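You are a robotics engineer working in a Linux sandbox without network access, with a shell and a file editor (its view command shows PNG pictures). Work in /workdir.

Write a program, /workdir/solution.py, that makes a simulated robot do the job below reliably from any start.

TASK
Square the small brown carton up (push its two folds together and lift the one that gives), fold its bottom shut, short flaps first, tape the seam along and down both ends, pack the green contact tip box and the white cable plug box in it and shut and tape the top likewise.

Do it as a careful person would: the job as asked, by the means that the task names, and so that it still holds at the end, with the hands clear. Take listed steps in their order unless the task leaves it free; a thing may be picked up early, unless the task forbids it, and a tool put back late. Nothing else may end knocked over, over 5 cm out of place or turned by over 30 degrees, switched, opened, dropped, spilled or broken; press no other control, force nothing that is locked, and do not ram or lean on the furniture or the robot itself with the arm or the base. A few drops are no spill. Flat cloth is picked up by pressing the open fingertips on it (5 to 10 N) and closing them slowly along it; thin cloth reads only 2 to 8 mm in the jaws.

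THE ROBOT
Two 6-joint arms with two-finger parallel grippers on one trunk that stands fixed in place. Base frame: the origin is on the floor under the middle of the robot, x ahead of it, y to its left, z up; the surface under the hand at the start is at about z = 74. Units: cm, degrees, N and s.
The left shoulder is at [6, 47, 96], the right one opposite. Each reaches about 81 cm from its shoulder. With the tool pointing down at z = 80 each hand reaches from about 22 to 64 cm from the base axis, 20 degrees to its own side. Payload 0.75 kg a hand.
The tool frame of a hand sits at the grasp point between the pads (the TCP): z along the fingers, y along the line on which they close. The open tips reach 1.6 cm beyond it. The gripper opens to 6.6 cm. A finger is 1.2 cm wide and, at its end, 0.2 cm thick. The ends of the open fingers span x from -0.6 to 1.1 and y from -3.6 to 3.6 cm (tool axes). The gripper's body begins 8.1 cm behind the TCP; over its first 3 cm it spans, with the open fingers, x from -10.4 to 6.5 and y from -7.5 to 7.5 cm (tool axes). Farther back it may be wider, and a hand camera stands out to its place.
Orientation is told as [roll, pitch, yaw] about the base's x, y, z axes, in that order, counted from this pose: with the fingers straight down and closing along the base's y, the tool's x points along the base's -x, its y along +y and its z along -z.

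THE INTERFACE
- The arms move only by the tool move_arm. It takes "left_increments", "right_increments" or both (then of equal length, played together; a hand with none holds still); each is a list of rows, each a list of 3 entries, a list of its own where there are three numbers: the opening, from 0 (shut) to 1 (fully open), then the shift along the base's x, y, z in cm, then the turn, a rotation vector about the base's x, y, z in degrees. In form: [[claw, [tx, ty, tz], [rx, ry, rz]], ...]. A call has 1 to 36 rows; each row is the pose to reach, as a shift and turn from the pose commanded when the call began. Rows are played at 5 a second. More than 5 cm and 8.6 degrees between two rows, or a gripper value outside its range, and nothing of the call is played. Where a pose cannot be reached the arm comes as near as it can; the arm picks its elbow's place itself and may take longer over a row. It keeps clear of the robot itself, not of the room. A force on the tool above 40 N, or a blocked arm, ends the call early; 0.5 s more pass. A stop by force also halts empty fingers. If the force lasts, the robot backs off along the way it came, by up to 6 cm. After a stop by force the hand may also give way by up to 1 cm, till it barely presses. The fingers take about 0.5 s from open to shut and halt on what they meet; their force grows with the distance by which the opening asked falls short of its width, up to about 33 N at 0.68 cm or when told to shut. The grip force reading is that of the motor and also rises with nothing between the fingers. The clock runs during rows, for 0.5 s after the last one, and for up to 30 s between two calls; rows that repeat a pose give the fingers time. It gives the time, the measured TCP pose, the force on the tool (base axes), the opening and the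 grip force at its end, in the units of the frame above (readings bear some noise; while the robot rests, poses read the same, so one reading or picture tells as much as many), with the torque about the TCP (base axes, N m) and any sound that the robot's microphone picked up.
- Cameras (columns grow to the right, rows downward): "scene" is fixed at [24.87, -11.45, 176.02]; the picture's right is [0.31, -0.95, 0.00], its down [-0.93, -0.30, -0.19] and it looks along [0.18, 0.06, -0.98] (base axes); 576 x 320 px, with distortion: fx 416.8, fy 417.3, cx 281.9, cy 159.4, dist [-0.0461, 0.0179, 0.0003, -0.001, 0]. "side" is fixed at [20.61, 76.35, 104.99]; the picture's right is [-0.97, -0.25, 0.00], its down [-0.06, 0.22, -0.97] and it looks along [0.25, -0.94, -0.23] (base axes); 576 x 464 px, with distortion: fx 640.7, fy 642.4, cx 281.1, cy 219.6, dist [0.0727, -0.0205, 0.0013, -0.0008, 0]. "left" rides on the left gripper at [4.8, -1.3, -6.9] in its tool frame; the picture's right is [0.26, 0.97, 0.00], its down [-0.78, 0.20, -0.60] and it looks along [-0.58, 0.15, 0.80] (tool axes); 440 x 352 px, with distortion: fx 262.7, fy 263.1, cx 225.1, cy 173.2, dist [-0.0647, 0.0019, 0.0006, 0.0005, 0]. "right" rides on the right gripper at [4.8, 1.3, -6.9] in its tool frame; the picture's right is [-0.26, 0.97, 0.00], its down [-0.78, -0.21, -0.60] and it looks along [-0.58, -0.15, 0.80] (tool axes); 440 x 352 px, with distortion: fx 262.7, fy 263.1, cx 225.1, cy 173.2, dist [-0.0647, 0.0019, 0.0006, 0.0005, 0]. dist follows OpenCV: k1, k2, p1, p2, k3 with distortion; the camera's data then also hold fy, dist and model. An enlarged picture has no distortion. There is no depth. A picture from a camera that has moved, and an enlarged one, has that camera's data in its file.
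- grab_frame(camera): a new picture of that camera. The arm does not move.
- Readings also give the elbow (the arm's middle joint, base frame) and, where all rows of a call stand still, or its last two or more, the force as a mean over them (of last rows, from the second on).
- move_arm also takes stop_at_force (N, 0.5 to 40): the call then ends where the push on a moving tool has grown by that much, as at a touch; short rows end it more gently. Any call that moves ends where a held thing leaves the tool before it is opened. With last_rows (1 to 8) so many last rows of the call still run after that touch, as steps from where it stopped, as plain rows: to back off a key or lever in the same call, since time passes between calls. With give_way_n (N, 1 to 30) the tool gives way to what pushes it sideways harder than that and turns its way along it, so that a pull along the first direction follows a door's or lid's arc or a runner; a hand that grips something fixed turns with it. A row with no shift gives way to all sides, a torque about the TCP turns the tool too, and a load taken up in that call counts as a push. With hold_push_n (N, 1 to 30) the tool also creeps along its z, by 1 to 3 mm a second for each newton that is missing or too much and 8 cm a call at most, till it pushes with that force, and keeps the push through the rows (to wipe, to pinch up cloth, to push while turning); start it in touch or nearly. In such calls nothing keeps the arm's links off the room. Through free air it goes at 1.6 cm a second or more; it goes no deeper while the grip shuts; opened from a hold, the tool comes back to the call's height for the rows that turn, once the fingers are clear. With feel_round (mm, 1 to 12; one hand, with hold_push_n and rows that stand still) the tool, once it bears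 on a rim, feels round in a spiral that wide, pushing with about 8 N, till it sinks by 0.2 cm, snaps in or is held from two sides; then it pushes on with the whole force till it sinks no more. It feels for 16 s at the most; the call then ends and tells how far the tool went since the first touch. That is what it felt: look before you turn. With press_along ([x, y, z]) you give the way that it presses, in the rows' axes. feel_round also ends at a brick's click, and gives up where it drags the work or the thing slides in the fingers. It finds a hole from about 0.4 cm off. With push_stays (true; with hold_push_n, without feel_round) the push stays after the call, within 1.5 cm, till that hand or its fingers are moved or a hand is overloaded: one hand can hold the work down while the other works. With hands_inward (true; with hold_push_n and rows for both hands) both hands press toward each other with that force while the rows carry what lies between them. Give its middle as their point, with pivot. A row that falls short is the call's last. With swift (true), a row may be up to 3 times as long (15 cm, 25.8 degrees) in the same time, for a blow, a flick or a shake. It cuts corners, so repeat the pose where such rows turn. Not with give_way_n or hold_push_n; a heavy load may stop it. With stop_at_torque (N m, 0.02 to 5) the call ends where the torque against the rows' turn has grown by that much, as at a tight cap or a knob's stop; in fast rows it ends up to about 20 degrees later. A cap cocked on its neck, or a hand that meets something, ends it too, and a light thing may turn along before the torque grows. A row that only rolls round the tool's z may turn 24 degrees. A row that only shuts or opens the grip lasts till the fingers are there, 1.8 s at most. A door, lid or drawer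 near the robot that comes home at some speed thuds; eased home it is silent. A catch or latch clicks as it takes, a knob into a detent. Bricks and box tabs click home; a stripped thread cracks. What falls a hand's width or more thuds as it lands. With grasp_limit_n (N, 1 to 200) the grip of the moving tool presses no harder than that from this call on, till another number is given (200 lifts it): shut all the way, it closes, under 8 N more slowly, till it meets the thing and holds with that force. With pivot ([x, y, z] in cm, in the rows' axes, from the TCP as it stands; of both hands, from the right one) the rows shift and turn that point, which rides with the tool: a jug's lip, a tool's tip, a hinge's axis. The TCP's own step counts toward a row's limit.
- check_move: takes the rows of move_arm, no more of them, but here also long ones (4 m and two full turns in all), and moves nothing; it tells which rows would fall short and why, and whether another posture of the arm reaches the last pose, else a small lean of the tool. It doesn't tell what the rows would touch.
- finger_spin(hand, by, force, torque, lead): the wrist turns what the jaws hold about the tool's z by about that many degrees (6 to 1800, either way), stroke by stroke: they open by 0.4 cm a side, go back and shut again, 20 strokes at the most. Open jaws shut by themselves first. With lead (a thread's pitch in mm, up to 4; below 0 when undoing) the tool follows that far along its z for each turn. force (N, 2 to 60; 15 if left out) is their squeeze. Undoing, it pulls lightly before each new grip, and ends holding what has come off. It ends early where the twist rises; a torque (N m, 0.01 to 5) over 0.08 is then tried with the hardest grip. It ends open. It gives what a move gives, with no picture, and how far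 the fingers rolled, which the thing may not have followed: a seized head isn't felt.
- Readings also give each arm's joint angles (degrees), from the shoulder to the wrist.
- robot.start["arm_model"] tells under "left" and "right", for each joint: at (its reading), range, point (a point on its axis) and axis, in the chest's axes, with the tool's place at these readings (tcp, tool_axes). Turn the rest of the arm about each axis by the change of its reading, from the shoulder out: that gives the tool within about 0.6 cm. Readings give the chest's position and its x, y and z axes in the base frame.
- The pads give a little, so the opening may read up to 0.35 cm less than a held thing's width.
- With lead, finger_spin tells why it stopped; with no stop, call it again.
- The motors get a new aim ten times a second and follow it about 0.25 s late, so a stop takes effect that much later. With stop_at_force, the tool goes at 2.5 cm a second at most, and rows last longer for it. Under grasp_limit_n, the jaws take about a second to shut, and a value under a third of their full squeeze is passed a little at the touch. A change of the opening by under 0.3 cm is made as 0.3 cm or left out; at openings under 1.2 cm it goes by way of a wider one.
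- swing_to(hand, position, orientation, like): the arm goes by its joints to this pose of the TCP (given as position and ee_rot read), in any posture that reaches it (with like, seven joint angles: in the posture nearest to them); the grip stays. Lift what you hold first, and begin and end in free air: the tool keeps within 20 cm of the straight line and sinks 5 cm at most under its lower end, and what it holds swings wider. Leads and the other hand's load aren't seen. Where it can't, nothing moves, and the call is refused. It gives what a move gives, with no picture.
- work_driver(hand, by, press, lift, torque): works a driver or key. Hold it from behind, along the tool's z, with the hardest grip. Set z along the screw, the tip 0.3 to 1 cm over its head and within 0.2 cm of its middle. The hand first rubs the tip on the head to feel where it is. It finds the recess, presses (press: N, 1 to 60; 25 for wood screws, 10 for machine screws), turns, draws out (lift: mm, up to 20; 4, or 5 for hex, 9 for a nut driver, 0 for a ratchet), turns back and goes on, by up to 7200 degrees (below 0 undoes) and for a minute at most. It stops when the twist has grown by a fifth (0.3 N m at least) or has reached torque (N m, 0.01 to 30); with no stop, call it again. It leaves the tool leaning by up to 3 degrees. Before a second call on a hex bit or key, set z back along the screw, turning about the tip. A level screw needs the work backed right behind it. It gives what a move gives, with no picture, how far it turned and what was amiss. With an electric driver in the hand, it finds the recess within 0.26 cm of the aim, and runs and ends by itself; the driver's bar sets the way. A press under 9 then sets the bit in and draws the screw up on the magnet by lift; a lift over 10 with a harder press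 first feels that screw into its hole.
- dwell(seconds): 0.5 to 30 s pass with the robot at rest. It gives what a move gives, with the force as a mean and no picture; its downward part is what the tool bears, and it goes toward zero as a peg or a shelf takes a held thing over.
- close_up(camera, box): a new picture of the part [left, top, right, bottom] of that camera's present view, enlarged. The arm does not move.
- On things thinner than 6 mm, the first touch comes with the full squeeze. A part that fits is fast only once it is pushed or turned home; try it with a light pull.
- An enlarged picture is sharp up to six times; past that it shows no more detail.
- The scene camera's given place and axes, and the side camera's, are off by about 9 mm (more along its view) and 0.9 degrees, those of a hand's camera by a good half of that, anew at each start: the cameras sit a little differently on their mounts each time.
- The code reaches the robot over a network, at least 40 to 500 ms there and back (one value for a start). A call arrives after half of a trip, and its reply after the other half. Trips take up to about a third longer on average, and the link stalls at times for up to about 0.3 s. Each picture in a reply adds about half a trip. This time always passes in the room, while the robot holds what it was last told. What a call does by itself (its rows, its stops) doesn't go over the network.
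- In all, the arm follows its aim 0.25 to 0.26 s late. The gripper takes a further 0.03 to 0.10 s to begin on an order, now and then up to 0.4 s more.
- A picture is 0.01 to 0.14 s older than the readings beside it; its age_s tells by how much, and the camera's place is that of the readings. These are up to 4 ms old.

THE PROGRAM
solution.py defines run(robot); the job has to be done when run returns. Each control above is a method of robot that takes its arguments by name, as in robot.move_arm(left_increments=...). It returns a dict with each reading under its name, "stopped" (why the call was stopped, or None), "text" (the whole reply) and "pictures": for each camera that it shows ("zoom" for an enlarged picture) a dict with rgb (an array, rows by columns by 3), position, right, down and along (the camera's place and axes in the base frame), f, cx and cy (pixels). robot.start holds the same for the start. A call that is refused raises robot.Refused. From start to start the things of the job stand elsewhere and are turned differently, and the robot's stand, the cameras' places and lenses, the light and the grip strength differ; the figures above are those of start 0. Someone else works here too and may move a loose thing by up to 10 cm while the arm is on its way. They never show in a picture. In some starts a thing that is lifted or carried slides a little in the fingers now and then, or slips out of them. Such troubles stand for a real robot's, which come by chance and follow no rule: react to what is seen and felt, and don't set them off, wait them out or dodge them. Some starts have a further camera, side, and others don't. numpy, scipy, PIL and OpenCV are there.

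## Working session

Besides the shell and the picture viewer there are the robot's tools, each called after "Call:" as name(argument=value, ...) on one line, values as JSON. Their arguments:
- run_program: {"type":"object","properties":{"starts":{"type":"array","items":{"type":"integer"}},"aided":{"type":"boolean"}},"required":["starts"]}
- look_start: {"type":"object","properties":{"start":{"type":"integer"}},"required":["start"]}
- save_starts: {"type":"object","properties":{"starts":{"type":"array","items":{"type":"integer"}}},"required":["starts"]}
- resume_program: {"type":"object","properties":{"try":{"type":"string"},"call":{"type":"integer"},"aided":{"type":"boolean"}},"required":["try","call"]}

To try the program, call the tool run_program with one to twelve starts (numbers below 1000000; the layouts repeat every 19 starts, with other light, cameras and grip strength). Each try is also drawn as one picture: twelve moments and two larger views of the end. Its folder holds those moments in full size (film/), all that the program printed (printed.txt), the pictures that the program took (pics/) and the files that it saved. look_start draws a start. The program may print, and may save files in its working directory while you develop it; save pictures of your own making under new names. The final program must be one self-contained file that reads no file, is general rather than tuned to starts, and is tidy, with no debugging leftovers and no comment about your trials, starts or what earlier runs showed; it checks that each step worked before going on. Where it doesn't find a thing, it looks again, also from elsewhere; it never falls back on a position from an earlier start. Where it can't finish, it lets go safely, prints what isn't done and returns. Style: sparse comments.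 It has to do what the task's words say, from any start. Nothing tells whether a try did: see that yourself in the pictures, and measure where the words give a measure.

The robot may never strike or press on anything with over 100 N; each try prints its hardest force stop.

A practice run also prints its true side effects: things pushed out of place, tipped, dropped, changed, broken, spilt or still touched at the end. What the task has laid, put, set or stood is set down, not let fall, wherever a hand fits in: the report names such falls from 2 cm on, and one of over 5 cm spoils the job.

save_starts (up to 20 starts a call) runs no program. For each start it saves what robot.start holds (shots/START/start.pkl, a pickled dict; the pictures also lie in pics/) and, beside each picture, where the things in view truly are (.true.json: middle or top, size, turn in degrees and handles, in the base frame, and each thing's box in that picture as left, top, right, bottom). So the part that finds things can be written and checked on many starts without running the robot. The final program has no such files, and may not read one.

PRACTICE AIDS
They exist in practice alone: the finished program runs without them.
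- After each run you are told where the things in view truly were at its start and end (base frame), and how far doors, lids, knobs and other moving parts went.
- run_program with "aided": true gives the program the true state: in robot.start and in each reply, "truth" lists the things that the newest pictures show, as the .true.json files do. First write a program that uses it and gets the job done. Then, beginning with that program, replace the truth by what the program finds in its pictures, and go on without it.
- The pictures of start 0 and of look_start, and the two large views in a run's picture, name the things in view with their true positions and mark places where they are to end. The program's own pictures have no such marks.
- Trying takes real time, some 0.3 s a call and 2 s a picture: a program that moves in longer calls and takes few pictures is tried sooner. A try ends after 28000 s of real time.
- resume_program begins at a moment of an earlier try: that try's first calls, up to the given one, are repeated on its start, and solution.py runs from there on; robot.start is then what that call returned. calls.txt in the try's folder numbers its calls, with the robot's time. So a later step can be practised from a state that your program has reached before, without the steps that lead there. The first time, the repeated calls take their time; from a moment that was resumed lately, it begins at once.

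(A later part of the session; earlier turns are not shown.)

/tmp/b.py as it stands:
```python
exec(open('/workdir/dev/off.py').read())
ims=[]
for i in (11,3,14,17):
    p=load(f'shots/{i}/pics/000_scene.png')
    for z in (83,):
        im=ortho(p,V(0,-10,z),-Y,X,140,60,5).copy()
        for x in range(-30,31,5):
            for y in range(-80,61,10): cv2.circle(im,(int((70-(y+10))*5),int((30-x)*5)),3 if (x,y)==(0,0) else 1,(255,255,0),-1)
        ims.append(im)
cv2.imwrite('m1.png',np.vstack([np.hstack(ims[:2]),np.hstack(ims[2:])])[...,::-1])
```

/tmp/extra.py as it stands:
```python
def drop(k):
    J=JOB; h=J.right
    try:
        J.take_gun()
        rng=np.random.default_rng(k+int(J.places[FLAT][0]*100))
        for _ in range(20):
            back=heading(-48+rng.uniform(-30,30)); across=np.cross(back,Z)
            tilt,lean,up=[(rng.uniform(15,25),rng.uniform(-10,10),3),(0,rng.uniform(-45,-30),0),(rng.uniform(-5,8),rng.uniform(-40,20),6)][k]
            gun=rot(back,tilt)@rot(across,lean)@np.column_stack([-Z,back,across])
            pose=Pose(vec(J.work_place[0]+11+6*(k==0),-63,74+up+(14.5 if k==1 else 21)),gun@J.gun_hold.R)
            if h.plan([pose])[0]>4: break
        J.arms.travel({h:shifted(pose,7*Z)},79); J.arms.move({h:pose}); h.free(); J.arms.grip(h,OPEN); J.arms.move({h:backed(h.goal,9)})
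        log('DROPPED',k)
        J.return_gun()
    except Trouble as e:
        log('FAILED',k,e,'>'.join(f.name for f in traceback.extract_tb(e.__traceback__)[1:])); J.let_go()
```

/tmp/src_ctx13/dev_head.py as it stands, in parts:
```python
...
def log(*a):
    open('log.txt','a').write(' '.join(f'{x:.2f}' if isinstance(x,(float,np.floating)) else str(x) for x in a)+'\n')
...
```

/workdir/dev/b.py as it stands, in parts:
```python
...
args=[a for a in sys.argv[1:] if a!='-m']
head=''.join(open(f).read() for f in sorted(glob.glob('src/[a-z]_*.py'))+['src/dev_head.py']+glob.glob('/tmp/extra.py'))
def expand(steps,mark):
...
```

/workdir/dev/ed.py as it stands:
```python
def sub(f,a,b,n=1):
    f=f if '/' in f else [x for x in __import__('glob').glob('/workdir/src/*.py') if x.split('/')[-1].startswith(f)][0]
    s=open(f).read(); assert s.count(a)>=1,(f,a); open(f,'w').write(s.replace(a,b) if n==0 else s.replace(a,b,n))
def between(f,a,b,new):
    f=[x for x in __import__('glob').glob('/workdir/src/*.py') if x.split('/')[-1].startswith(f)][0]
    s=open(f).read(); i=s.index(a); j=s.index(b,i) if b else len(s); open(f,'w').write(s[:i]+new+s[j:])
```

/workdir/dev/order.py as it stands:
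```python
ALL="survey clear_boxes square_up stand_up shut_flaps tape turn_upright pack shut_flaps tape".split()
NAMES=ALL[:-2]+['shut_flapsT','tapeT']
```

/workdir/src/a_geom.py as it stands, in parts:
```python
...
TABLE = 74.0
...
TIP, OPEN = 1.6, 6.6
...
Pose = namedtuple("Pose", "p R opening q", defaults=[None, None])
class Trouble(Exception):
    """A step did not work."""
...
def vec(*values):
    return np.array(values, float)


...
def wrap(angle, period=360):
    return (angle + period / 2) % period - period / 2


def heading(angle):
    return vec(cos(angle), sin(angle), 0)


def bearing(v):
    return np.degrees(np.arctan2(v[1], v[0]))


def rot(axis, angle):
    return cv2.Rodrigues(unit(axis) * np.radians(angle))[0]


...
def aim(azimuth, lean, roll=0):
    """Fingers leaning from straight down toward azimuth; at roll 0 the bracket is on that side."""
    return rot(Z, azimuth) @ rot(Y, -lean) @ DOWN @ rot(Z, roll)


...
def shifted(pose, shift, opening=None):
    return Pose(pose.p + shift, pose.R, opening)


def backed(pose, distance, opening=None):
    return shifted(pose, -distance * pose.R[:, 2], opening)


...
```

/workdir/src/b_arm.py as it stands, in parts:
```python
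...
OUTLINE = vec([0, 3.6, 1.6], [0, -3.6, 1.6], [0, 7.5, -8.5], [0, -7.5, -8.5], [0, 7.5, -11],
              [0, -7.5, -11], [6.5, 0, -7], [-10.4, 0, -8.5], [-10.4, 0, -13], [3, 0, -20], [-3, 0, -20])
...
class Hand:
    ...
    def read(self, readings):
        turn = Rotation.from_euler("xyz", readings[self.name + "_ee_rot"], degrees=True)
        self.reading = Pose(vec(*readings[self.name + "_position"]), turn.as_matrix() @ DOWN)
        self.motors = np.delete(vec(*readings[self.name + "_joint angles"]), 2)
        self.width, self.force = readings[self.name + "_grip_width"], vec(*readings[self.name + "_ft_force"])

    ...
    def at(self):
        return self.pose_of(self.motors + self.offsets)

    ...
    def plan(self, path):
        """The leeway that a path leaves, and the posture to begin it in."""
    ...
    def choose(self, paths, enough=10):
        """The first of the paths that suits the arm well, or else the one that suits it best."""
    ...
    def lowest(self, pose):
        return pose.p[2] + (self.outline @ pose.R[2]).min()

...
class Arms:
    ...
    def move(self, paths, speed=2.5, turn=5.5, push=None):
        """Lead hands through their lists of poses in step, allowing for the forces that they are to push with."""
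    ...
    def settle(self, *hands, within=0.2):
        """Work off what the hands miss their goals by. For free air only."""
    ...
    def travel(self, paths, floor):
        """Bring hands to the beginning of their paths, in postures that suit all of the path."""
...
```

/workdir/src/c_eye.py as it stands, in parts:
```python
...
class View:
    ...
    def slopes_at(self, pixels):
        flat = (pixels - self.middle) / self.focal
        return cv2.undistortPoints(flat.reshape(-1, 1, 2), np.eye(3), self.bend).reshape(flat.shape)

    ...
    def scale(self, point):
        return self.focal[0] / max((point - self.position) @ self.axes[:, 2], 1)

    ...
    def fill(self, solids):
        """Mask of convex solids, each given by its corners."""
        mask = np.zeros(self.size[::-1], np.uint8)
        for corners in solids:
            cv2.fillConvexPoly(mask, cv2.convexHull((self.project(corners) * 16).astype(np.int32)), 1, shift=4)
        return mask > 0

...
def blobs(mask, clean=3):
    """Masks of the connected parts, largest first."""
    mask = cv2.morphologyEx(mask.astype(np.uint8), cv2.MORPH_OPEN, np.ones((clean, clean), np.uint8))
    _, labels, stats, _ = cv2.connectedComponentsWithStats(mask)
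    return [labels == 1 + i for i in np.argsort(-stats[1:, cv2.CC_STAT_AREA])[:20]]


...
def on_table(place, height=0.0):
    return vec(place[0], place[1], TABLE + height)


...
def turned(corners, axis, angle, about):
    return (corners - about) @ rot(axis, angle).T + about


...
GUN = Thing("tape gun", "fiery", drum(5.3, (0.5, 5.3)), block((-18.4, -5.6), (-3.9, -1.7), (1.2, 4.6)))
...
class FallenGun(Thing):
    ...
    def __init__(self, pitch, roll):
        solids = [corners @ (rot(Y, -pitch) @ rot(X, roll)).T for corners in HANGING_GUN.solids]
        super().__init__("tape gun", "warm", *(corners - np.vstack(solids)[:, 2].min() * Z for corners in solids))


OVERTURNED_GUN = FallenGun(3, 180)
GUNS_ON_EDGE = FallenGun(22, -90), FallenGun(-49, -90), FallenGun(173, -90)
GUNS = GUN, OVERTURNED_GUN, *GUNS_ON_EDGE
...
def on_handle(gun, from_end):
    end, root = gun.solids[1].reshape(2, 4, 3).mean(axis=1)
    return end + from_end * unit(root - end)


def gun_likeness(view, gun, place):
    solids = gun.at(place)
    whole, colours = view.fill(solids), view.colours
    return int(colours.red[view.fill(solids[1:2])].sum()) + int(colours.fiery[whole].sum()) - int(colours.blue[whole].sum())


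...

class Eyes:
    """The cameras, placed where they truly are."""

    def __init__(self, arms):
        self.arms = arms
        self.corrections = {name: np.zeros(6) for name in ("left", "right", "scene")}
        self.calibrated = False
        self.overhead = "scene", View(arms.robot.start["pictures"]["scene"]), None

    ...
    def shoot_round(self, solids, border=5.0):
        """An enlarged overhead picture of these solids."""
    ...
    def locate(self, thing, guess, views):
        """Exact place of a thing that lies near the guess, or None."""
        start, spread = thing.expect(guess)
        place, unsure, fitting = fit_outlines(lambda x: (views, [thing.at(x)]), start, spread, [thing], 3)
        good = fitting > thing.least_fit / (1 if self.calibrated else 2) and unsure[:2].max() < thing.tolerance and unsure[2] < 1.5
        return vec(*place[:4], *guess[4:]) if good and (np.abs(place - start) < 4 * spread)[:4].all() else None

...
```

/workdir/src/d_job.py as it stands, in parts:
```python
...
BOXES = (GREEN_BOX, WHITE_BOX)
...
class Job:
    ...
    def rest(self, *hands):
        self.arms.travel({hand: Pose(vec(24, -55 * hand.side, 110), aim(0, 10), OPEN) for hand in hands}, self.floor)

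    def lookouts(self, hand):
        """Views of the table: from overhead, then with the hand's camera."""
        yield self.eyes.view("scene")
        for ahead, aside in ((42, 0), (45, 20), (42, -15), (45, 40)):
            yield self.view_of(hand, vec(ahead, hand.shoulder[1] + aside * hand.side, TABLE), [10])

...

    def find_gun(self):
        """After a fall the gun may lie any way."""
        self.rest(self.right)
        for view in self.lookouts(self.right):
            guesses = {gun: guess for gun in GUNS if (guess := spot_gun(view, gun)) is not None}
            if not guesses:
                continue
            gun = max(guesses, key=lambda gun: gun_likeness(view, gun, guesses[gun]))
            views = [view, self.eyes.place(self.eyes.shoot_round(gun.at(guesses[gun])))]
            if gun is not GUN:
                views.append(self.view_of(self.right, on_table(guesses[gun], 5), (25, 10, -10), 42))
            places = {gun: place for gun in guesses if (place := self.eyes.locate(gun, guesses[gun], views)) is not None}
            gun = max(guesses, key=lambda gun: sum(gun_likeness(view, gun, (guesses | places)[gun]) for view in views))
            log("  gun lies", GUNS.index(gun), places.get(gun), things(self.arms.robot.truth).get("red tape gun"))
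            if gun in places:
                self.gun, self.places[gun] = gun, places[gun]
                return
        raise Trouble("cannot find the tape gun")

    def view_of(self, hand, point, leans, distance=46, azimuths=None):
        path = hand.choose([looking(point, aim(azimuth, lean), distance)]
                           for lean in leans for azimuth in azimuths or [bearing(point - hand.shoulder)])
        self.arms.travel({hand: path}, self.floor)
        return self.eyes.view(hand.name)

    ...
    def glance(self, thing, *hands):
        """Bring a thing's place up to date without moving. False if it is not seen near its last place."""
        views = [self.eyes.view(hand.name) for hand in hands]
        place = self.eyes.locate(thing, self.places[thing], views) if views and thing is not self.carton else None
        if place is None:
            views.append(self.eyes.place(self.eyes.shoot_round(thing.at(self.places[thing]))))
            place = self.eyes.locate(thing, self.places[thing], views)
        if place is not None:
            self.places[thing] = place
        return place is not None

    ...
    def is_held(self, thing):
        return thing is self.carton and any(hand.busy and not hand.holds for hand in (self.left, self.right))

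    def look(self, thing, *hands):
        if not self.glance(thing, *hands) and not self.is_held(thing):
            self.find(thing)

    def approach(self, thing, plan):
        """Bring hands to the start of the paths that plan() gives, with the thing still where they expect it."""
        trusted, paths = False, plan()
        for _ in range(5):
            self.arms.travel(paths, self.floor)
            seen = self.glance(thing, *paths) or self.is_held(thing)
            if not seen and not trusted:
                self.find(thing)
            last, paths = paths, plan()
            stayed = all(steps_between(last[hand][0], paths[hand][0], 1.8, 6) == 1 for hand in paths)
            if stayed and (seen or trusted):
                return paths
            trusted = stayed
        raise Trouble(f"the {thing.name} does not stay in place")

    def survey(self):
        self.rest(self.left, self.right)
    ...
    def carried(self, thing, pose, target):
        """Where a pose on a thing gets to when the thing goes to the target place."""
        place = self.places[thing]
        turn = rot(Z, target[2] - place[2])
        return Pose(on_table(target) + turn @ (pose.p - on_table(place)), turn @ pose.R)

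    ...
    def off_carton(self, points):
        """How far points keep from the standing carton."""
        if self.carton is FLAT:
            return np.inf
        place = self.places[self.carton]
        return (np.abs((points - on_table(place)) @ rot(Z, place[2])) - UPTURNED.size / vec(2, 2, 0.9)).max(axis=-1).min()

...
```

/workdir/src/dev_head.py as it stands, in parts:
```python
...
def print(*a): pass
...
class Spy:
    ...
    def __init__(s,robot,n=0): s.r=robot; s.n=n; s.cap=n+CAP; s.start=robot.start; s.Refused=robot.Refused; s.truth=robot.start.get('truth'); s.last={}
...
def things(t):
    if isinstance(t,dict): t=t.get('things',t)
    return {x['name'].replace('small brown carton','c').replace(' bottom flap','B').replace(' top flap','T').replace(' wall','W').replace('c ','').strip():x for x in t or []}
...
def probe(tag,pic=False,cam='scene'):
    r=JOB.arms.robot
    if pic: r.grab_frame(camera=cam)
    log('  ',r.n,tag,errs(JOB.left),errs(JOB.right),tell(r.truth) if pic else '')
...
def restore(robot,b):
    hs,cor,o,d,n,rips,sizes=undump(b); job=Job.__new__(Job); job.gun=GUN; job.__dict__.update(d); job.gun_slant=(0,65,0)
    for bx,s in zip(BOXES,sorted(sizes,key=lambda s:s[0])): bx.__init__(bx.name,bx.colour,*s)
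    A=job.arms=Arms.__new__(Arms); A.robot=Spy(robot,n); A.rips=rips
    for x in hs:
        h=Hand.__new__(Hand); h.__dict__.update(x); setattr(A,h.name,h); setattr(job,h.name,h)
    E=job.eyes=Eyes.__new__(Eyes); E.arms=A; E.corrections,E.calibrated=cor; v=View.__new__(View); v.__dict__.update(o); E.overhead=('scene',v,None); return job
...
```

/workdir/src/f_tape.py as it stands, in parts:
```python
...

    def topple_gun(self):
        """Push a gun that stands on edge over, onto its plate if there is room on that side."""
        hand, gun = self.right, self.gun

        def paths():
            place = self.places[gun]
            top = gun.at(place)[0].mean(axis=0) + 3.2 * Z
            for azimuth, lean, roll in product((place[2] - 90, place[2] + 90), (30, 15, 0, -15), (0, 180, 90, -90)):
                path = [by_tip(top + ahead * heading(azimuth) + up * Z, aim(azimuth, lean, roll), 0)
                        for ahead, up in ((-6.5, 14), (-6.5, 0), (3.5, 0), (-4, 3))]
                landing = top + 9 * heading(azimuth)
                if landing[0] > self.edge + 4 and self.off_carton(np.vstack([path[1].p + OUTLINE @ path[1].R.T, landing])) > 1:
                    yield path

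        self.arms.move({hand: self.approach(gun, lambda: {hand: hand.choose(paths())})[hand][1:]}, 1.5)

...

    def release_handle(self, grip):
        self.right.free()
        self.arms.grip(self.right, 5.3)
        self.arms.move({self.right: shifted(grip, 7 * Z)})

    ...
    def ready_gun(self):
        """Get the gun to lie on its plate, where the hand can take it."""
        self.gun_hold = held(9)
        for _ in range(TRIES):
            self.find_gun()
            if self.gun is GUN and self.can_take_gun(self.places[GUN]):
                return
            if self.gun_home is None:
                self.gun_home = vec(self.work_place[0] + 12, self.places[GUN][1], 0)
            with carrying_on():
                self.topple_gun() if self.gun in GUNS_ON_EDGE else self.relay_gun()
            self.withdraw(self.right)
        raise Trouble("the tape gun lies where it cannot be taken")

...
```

View /workdir/m1.png

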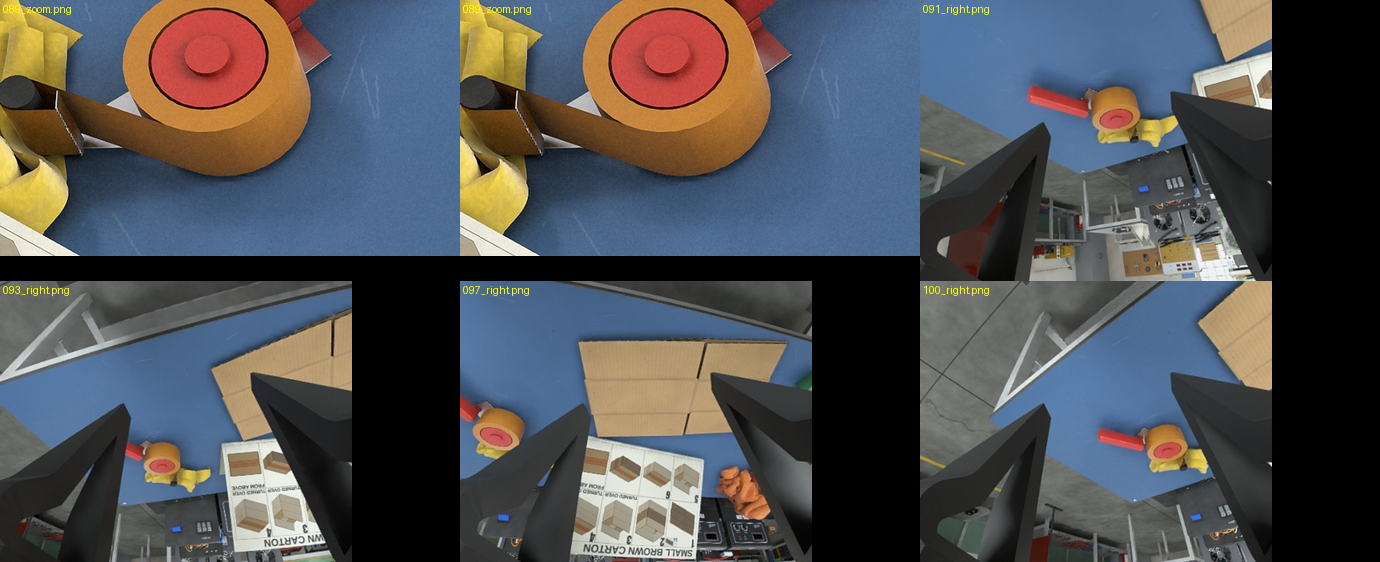

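```bash
cd /workdir && cat > /tmp/e1.py <<'EOF'
exec(open('dev/ed.py').read())
between('c_','def gun_likeness','class Eyes:','''def gun_likeness(views, gun, place):
    """Area of the gun's colours inside its outline, less that of the bare table."""
    solids, likeness = gun.at(place), 0
    for view in views:
        whole, handle, colours = view.fill(solids), view.fill(solids[1:2]), view.colours
        pixels = int(colours.red[handle].sum()) + int(colours.fiery[whole].sum()) - int(colours.blue[whole].sum())
        likeness += pixels / view.scale(on_table(place, 4)) ** 2
    return likeness


def spot_gun(view, gun):
    """Rough place of the gun if it lies that way, going by its red handle."""
    guesses = []
    for part in blobs(view.colours.red)[:4]:
        ray = view.axes @ vec(*view.slopes_at(np.argwhere(part).mean(axis=0)[::-1]), 1)
        for handle in (on_handle(gun, 3.5), on_handle(gun, 6.5)):
            point = view.position + ray * (TABLE + handle[2] - view.position[2]) / ray[2]
            guesses += [vec(*(point - rot(Z, yaw) @ handle)[:2], yaw) for yaw in range(-180, 180, 8) if 15 < point[0] < 85]
    best = max(guesses, key=lambda guess: gun_likeness([view], gun, guess), default=None)
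    handle = best is not None and view.fill(gun.at(best)[1:2])
    return best if (handle & view.colours.red).sum() > 0.3 * np.sum(handle) else None


''')
between('d_','    def find_gun(self):','    def view_of(','''    def make_out_gun(self, view):
        """The likeliest way that the gun lies, its place, and whether that place is exact."""
        guesses = {gun: guess for gun in GUNS if (guess := spot_gun(view, gun)) is not None}
        if not guesses:
            return None, None, False
        gun = max(guesses, key=lambda gun: gun_likeness([view], gun, guesses[gun]))
        views = [view, self.eyes.place(self.eyes.shoot_round(gun.at(guesses[gun])))]
        places = {gun: place for gun in guesses if (place := self.eyes.locate(gun, guesses[gun], views)) is not None}
        guesses.update(places)
        gun = max(guesses, key=lambda gun: gun_likeness(views, gun, guesses[gun]))
        log("  gun lies", GUNS.index(gun), places.get(gun), things(self.arms.robot.truth).get("red tape gun"))
        return gun, guesses[gun], gun in places

    def find_gun(self):
        """After a fall the gun may lie any way; that takes a closer look."""
        self.rest(self.right)
        for view in self.lookouts(self.right):
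            gun, place, exact = self.make_out_gun(view)
            if gun and not (exact and gun is GUN):
                middle = on_table(place, 5) - 4 * heading(place[2])
                gun, place, exact = self.make_out_gun(self.view_of(self.right, middle, (10, 25, -10, 40), 42))
            if exact:
                self.gun, self.places[gun] = gun, place
                return
        raise Trouble("cannot find the tape gun")

''')
sub('d_','if views and thing is not self.carton else None','if views and thing in (GUN, *BOXES) else None')
sub('d_','''            self.arms.travel(paths, self.floor)
            seen = self.glance(thing, *paths) or self.is_held(thing)
''','''            self.arms.travel(paths, self.floor)
            expected = self.places[thing]
            seen = self.glance(thing, *paths) or self.is_held(thing)
''')
sub('d_','''                return paths
            trusted = stayed
''','''                return paths
            if seen and (np.abs(self.places[thing] - expected)[:3] < (0.4, 0.4, 1.5)).all():
                return last
            trusted = stayed
''')
sub('c_','''        super().__init__("tape gun", "warm", *(corners - np.vstack(solids)[:, 2].min() * Z for corners in solids))
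''','''        super().__init__("tape gun", "warm", *(corners - np.vstack(solids)[:, 2].min() * Z for corners in solids))
        self.pitch = pitch
''')
between('f_','    def topple_gun(self):','    def release_handle','''    def tip_gun(self):
        """Take a gun that stands on edge by its handle, slide it toward its own place and tip it onto its plate."""
        hand, gun = self.right, self.gun

        def paths():
            place = self.places[gun]
            point = on_table(place) + rot(Z, place[2]) @ on_handle(gun, 5.5)
            for turn, lean, roll in product((0, 40, -40, 80, -80, 120, -120, 180), (20, 0), (180, 0)):
                grip = Pose(point, aim(place[2], lean, roll))
                target = self.gun_home + vec(-3, 0, gun.pitch + turn)
                slid = [self.carried(gun, grip, place + wrap(target - place) * done) for done in (0.25, 0.5, 0.75, 1)]
                tipped = [Pose(turned(slid[-1].p, heading(target[2]), angle, on_table(target)), rot(heading(target[2]), angle) @ slid[-1].R)
                          for angle in (20, 35, 45, 55, 65)]
                path = [shifted(grip, 8 * Z, OPEN), grip, *slid, *(pose for pose in tipped if hand.lowest(pose) > TABLE + 0.8)]
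                if min(self.off_carton(pose.p + OUTLINE @ pose.R.T) for pose in path) > 0.5:
                    yield path + [backed(path[-1], 8)]

        _, grip, *way, away = self.approach(gun, lambda: {hand: hand.choose(paths(), 6)})[hand]
        self.grip_handle(grip, 3.2)
        self.arms.move({hand: way + way[-1:]}, 1.5, 4)
        probe("tipped", True)
        self.arms.grip(hand, 5.5)
        self.arms.move({hand: away}, 1.5)

    def grip_handle(self, grip, width=2.15):
        hand = self.right
        self.arms.move({hand: shifted(grip, 4.5 * Z)})
        self.arms.settle(hand)
        self.arms.move({hand: [grip] * 2}, 1.0)
        probe("gun", True)
        if abs(self.arms.grip(hand, 0) / width - 1) > 0.11:
            log("  width", hand.width)
            self.release_handle(grip)
            raise Trouble("cannot take hold of the tape gun")

''')
sub('f_','self.topple_gun()','self.tip_gun()')
EOF
python3 /tmp/e1.py; grep -n "gun_likeness\|topple" src/*.py dev/*.py | cut -c1-150; grep -h "gun lies" runs/098_*/log.txt | grep -v "lies 0" | grep centre | cut -c1-260 | head -20; cat dev/mockall.sh
```

```text
src/c_eye.py:328:def gun_likeness(views, gun, place):
src/c_eye.py:346:    best = max(guesses, key=lambda guess: gun_likeness([view], gun, guess), default=None)
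src/d_job.py:108:        gun = max(guesses, key=lambda gun: gun_likeness([view], gun, guesses[gun]))
src/d_job.py:112:        gun = max(guesses, key=lambda gun: gun_likeness(views, gun, guesses[gun]))
  gun lies 2 [ 52.17 -55.18  38.26] {'name': 'red tape gun', 'centre': [48.0, -54.7, 78.9], 'size': [30.7, 12.5, 5.8], 'yaw': 37.0, 'tilt': 90, 'foot_top_z': [67.6, 90.3], 'handles': [[40.5, -60.3, 77.2]]}
  gun lies 2 [ 52.18 -55.21  38.22] {'name': 'red tape gun', 'centre': [48.0, -54.7, 78.9], 'size': [30.7, 12.5, 5.8], 'yaw': 37.0, 'tilt': 90, 'foot_top_z': [67.6, 90.3], 'handles': [[40.5, -60.3, 77.2]]}
  gun lies 2 [ 54.62 -60.3   23.04] {'name': 'red tape gun', 'centre': [50.6, -58.5, 78.9], 'size': [30.7, 12.5, 5.8], 'yaw': 22.0, 'tilt': 90, 'foot_top_z': [67.6, 90.3], 'handles': [[41.9, -62.0, 77.2]]}
  gun lies 2 [ 55.63 -65.88   7.52] {'name': 'red tape gun', 'centre': [52.1, -62.9, 78.9], 'size': [30.7, 12.5, 5.8], 'yaw': 7.0, 'tilt': 90, 'foot_top_z': [67.6, 90.3], 'handles': [[42.9, -64.0, 77.2]]}
  gun lies 2 [ 55.19 -71.41  -7.71] {'name': 'red tape gun', 'centre': [52.5, -67.5, 78.9], 'size': [30.7, 12.5, 5.8], 'yaw': -9.0, 'tilt': 90, 'foot_top_z': [67.6, 90.3], 'handles': [[43.2, -66.1, 77.2]]}
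  gun lies 2 [ 52.74 -76.52 -24.24] {'name': 'red tape gun', 'centre': [51.5, -72.0, 78.9], 'size': [30.7, 12.5, 5.8], 'yaw': -25.0, 'tilt': 90, 'foot_top_z': [67.6, 90.3], 'handles': [[43.0, -68.1, 77.2]]}
  gun lies 2 [ 48.24 -82.27 -42.99] {'name': 'red tape gun', 'centre': [48.5, -77.4, 78.9], 'size': [30.7, 12.5, 5.8], 'yaw': -43.0, 'tilt': 90, 'foot_top_z': [67.6, 90.3], 'handles': [[41.6, -71.0, 77.2]]}
  gun lies 2 [ 48.23 -82.28 -43.03] {'name': 'red tape gun', 'centre': [48.5, -77.4, 78.9], 'size': [30.7, 12.5, 5.8], 'yaw': -43.0, 'tilt': 90, 'foot_top_z': [67.6, 90.3], 'handles': [[41.6, -71.0, 77.2]]}
  gun lies 2 [ 54.29 -76.63 -17.56] {'name': 'red tape gun', 'centre': [52.4, -72.3, 78.9], 'size': [30.7, 12.5, 5.8], 'yaw': -19.0, 'tilt': 90, 'foot_top_z': [67.6, 90.3], 'handles': [[43.5, -69.3, 77.2]]}
  gun lies 2 [ 51.16 -81.37 -33.82] {'name': 'red tape gun', 'centre': [50.7, -76.6, 78.9], 'size': [30.7, 12.5, 5.8], 'yaw': -34.0, 'tilt': 90, 'foot_top_z': [67.6, 90.3], 'handles': [[42.9, -71.4, 77.2]]}
  gun lies 2 [ 51.17 -81.37 -33.75] {'name': 'red tape gun', 'centre': [50.7, -76.6, 78.9], 'size': [30.7, 12.5, 5.8], 'yaw': -34.0, 'tilt': 90, 'foot_top_z': [67.6, 90.3], 'handles': [[42.9, -71.4, 77.2]]}
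  gun lies 2 [ 51.15 -81.35 -33.87] {'name': 'red tape gun', 'centre': [50.7, -76.6, 78.9], 'size': [30.7, 12.5, 5.8], 'yaw': -34.0, 'tilt': 90, 'foot_top_z': [67.6, 90.3], 'handles': [[42.9, -71.4, 77.2]]}
  gun lies 2 [ 51.17 -81.36 -33.72] {'name': 'red tape gun', 'centre': [50.7, -76.6, 78.9], 'size': [30.7, 12.5, 5.8], 'yaw': -34.0, 'tilt': 90, 'foot_top_z': [67.6, 90.3], 'handles': [[42.9, -71.4, 77.2]]}
  gun lies 2 [ 51.15 -81.35 -33.78] {'name': 'red tape gun', 'centre': [50.7, -76.6, 78.9], 'size': [30.7, 12.5, 5.8], 'yaw': -34.0, 'tilt': 90, 'foot_top_z': [67.6, 90.3], 'handles': [[42.9, -71.4, 77.2]]}
  gun lies 2 [ 51.19 -81.39 -33.79] {'name': 'red tape gun', 'centre': [50.7, -76.6, 78.9], 'size': [30.7, 12.5, 5.8], 'yaw': -34.0, 'tilt': 90, 'foot_top_z': [67.6, 90.3], 'handles': [[42.9, -71.4, 77.2]]}
  gun lies 2 [ 51.18 -81.36 -33.75] {'name': 'red tape gun', 'centre': [50.7, -76.6, 78.9], 'size': [30.7, 12.5, 5.8], 'yaw': -34.0, 'tilt': 90, 'foot_top_z': [67.6, 90.3], 'handles': [[42.9, -71.4, 77.2]]}
  gun lies 2 [ 51.17 -81.37 -33.7 ] {'name': 'red tape gun', 'centre': [50.7, -76.6, 78.9], 'size': [30.7, 12.5, 5.8], 'yaw': -34.0, 'tilt': 90, 'foot_top_z': [67.6, 90.3], 'handles': [[42.9, -71.4, 77.2]]}
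  gun lies 2 [ 51.14 -81.39 -33.85] {'name': 'red tape gun', 'centre': [50.7, -76.6, 78.9], 'size': [30.7, 12.5, 5.8], 'yaw': -34.0, 'tilt': 90, 'foot_top_z': [67.6, 90.3], 'handles': [[42.9, -71.4, 77.2]]}
  gun lies 2 [ 51.16 -81.37 -33.81] {'name': 'red tape gun', 'centre': [50.7, -76.6, 78.9], 'size': [30.7, 12.5, 5.8], 'yaw': -34.0, 'tilt': 90, 'foot_top_z': [67.6, 90.3], 'handles': [[42.9, -71.4, 77.2]]}
  gun lies 2 [ 59.85 -62.91 -19.65] {'name': 'red tape gun', 'centre': [56.6, -58.8, 78.9], 'size': [30.7, 12.5, 5.8], 'yaw': -21.0, 'tilt': 90, 'foot_top_z': [67.6, 90.3], 'handles': [[47.9, -55.4, 77.2]]}
#!/bin/bash
# mockall.sh starts... : dry-run the whole job (two at a time), then build the whole job for real
cd /workdir; dev/b.py "survey mock_clear $(python3 -c "exec(open('dev/order.py').read());print(*ALL[2:])")"
printf '%s\n' "$@" | xargs -P2 -I{} sh -c 'MD=/tmp/mock{} python3 dev/mock.py {} 2>&1 | grep -v "^  [^!]\|^MARK\|^$\|^{" | cut -c1-160 | uniq | tail -5'
dev/b.py ...
```

```bash
cd /workdir && cat > /tmp/t1.py <<'EOF'
import sys,pickle,glob,os
os.chdir('/workdir')
exec(''.join(open(f).read() for f in sorted(glob.glob('src/[a-z]_*.py'))+['src/dev_head.py']))
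import builtins; print=builtins.print
log=lambda *a:None
job=restore(type('R',(),{'start':{},'Refused':Exception})(),open('runs/098_start3/state_survey.bin','rb').read())
job.gun_home=job.places[GUN]; print(job.gun_home)
class Stop(Exception): pass
def ap(thing,plan):
    try:
        p=plan()[job.right]; print(GUNS.index(thing),job.places[thing],len(p),round(job.right.plan(p)[0],1),p[-2].p.round(1),'az',round(bearing(p[5].R[:,1])),'tipz',p[-2].R[:,2].round(2))
    except Trouble as e: print(GUNS.index(thing),job.places[thing],e)
    raise Stop
job.approach=ap
for g in GUNS_ON_EDGE:
    for pl in ((52,-55,38),(55,-66,7),(48,-82,-43),(60,-63,-20),(45,-50,120),(45,-60,-130),(40,-60,180),(50,-45,80)):
        job.gun=g; job.places[g]=vec(*pl)
        with suppress(Stop): job.tip_gun()
EOF
time python3 /tmp/t1.py; dev/b.py "survey drop(0) drop(1) drop(2)"
```

```text
[ 58.79 -59.61 -15.17]
2 [ 52. -55.  38.] 9 15.0 [ 42.8 -60.4  78.3] az -83 tipz [ 0.28  0.58 -0.77]
2 [ 55. -66.   7.] 9 15.0 [ 42.8 -60.4  78.3] az -83 tipz [ 0.28  0.58 -0.77]
2 [ 48. -82. -43.] 9 7.4 [ 42.8 -60.4  78.3] az 97 tipz [ 0.28  0.58 -0.77]
2 [ 60. -63. -20.] 9 10.9 [ 42.8 -60.4  78.3] az 97 tipz [ 0.28  0.58 -0.77]
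2 [ 45. -50. 120.] 9 15.0 [ 42.8 -60.4  78.3] az -83 tipz [ 0.28  0.58 -0.77]
2 [  45.  -60. -130.] 9 25 [ 42.8 -60.4  78.3] az 97 tipz [-0.07  0.57 -0.82]
2 [ 40. -60. 180.] 9 7.9 [ 42.8 -60.4  78.3] az -83 tipz [ 0.28  0.58 -0.77]
2 [ 50. -45.  80.] 9 15.0 [ 42.8 -60.4  78.3] az -83 tipz [ 0.28  0.58 -0.77]
3 [ 52. -55.  38.] 12 23.1 [ 40.5 -60.   83.9] az 26 tipz [ 0.82  0.39 -0.42]
3 [ 55. -66.   7.] 12 23.1 [ 40.5 -60.   83.9] az 26 tipz [ 0.82  0.39 -0.42]
3 [ 48. -82. -43.] 12 23.1 [ 40.5 -60.   83.9] az 26 tipz [ 0.82  0.39 -0.42]
3 [ 60. -63. -20.] 12 23.1 [ 40.5 -60.   83.9] az 26 tipz [ 0.82  0.39 -0.42]
3 [ 45. -50. 120.] 12 25 [ 44.3 -69.8  83.9] az 66 tipz [ 0.66  0.64 -0.4 ]
3 [  45.  -60. -130.] 12 23.1 [ 40.5 -60.   83.9] az 26 tipz [ 0.82  0.39 -0.42]
3 [ 40. -60. 180.] 12 16.8 [ 40.5 -60.   83.9] az 26 tipz [ 0.82  0.39 -0.42]
3 [ 50. -45.  80.] 12 23.1 [ 40.5 -60.   83.9] az 26 tipz [ 0.82  0.39 -0.42]
4 [ 52. -55.  38.] 7 25 [ 43.1 -57.8  75.7] az 68 tipz [-0.32  0.13 -0.94]
4 [ 55. -66.   7.] 7 11.1 [ 43.1 -57.8  75.7] az 68 tipz [-0.32  0.13 -0.94]
4 [ 48. -82. -43.] the right hand cannot reach its work
4 [ 60. -63. -20.] the right hand cannot reach its work
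4 [ 45. -50. 120.] 7 25 [ 43.1 -57.8  75.7] az 68 tipz [-0.32  0.13 -0.94]
4 [  45.  -60. -130.] 7 25 [ 43.1 -57.8  75.7] az 68 tipz [-0.32  0.13 -0.94]
4 [ 40. -60. 180.] 7 25 [ 43.1 -57.8  75.7] az 68 tipz [-0.32  0.13 -0.94]
4 [ 50. -45.  80.] 7 25 [ 43.1 -57.8  75.7] az 68 tipz [-0.32  0.13 -0.94]
real	0m1.184s
user	0m1.104s
sys	0m0.129s
```

```bash
cd /workdir && cat > /tmp/e2.py <<'EOF'
exec(open('dev/ed.py').read())
sub('f_','point = on_table(place) + rot(Z, place[2]) @ on_handle(gun, 5.5)','point = on_table(place) + rot(Z, place[2]) @ np.maximum(on_handle(gun, 5.5), (-99, -99, 2.5))')
sub('f_','''                path = [shifted(grip, 8 * Z, OPEN), grip, *slid, *(pose for pose in tipped if hand.lowest(pose) > TABLE + 0.8)]
''','''                tipped = [pose for pose in tipped if pose.p[2] + (OUTLINE[2:] @ pose.R[2]).min() > TABLE + 1.2]
                path = [shifted(grip, 8 * Z, OPEN), grip, *slid, *tipped]
''')
sub('f_','(20, 0), (180, 0)):','(20, 0, -20), (180, 0)):')
EOF
python3 /tmp/e2.py; python3 /tmp/t1.py; dev/b.py "survey drop(0) drop(1) drop(2)"
```

```text
[ 58.79 -59.61 -15.17]
2 [ 52. -55.  38.] 11 15.0 [ 43.  -61.8  78.3] az -83 tipz [ 0.25  0.8  -0.54]
2 [ 55. -66.   7.] 11 15.0 [ 43.  -61.8  78.3] az -83 tipz [ 0.25  0.8  -0.54]
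2 [ 48. -82. -43.] 11 7.4 [ 43.  -61.8  78.3] az 97 tipz [ 0.25  0.8  -0.54]
2 [ 60. -63. -20.] 11 10.9 [ 43.  -61.8  78.3] az 97 tipz [ 0.25  0.8  -0.54]
2 [ 45. -50. 120.] 11 15.0 [ 43.  -61.8  78.3] az -83 tipz [ 0.25  0.8  -0.54]
2 [  45.  -60. -130.] 11 14.7 [ 43.  -61.8  78.3] az 97 tipz [-0.1   0.81 -0.57]
2 [ 40. -60. 180.] 11 7.9 [ 43.  -61.8  78.3] az -83 tipz [ 0.25  0.8  -0.54]
2 [ 50. -45.  80.] 11 15.0 [ 43.  -61.8  78.3] az -83 tipz [ 0.25  0.8  -0.54]
3 [ 52. -55.  38.] 12 23.1 [ 40.5 -60.   83.9] az 26 tipz [ 0.82  0.39 -0.42]
3 [ 55. -66.   7.] 12 23.1 [ 40.5 -60.   83.9] az 26 tipz [ 0.82  0.39 -0.42]
3 [ 48. -82. -43.] 12 23.1 [ 40.5 -60.   83.9] az 26 tipz [ 0.82  0.39 -0.42]
3 [ 60. -63. -20.] 12 23.1 [ 40.5 -60.   83.9] az 26 tipz [ 0.82  0.39 -0.42]
3 [ 45. -50. 120.] 12 25 [ 44.3 -69.8  83.9] az 66 tipz [ 0.66  0.64 -0.4 ]
3 [  45.  -60. -130.] 12 23.1 [ 40.5 -60.   83.9] az 26 tipz [ 0.82  0.39 -0.42]
3 [ 40. -60. 180.] 12 16.8 [ 40.5 -60.   83.9] az 26 tipz [ 0.82  0.39 -0.42]
3 [ 50. -45.  80.] 12 23.1 [ 40.5 -60.   83.9] az 26 tipz [ 0.82  0.39 -0.42]
4 [ 52. -55.  38.] 11 10.2 [ 44.4 -54.7  78. ] az 68 tipz [-0.61 -0.58 -0.54]
4 [ 55. -66.   7.] 11 10.2 [ 44.4 -54.7  78. ] az 68 tipz [-0.61 -0.58 -0.54]
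4 [ 48. -82. -43.] the right hand cannot reach its work
4 [ 60. -63. -20.] the right hand cannot reach its work
4 [ 45. -50. 120.] 11 10.2 [ 44.4 -54.7  78. ] az 68 tipz [-0.61 -0.58 -0.54]
4 [  45.  -60. -130.] 11 10.2 [ 44.4 -54.7  78. ] az 68 tipz [-0.61 -0.58 -0.54]
4 [ 40. -60. 180.] 11 10.2 [ 44.4 -54.7  78. ] az 68 tipz [-0.61 -0.58 -0.54]
4 [ 50. -45.  80.] 11 10.2 [ 44.4 -54.7  78. ] az 68 tipz [-0.61 -0.58 -0.54]
```

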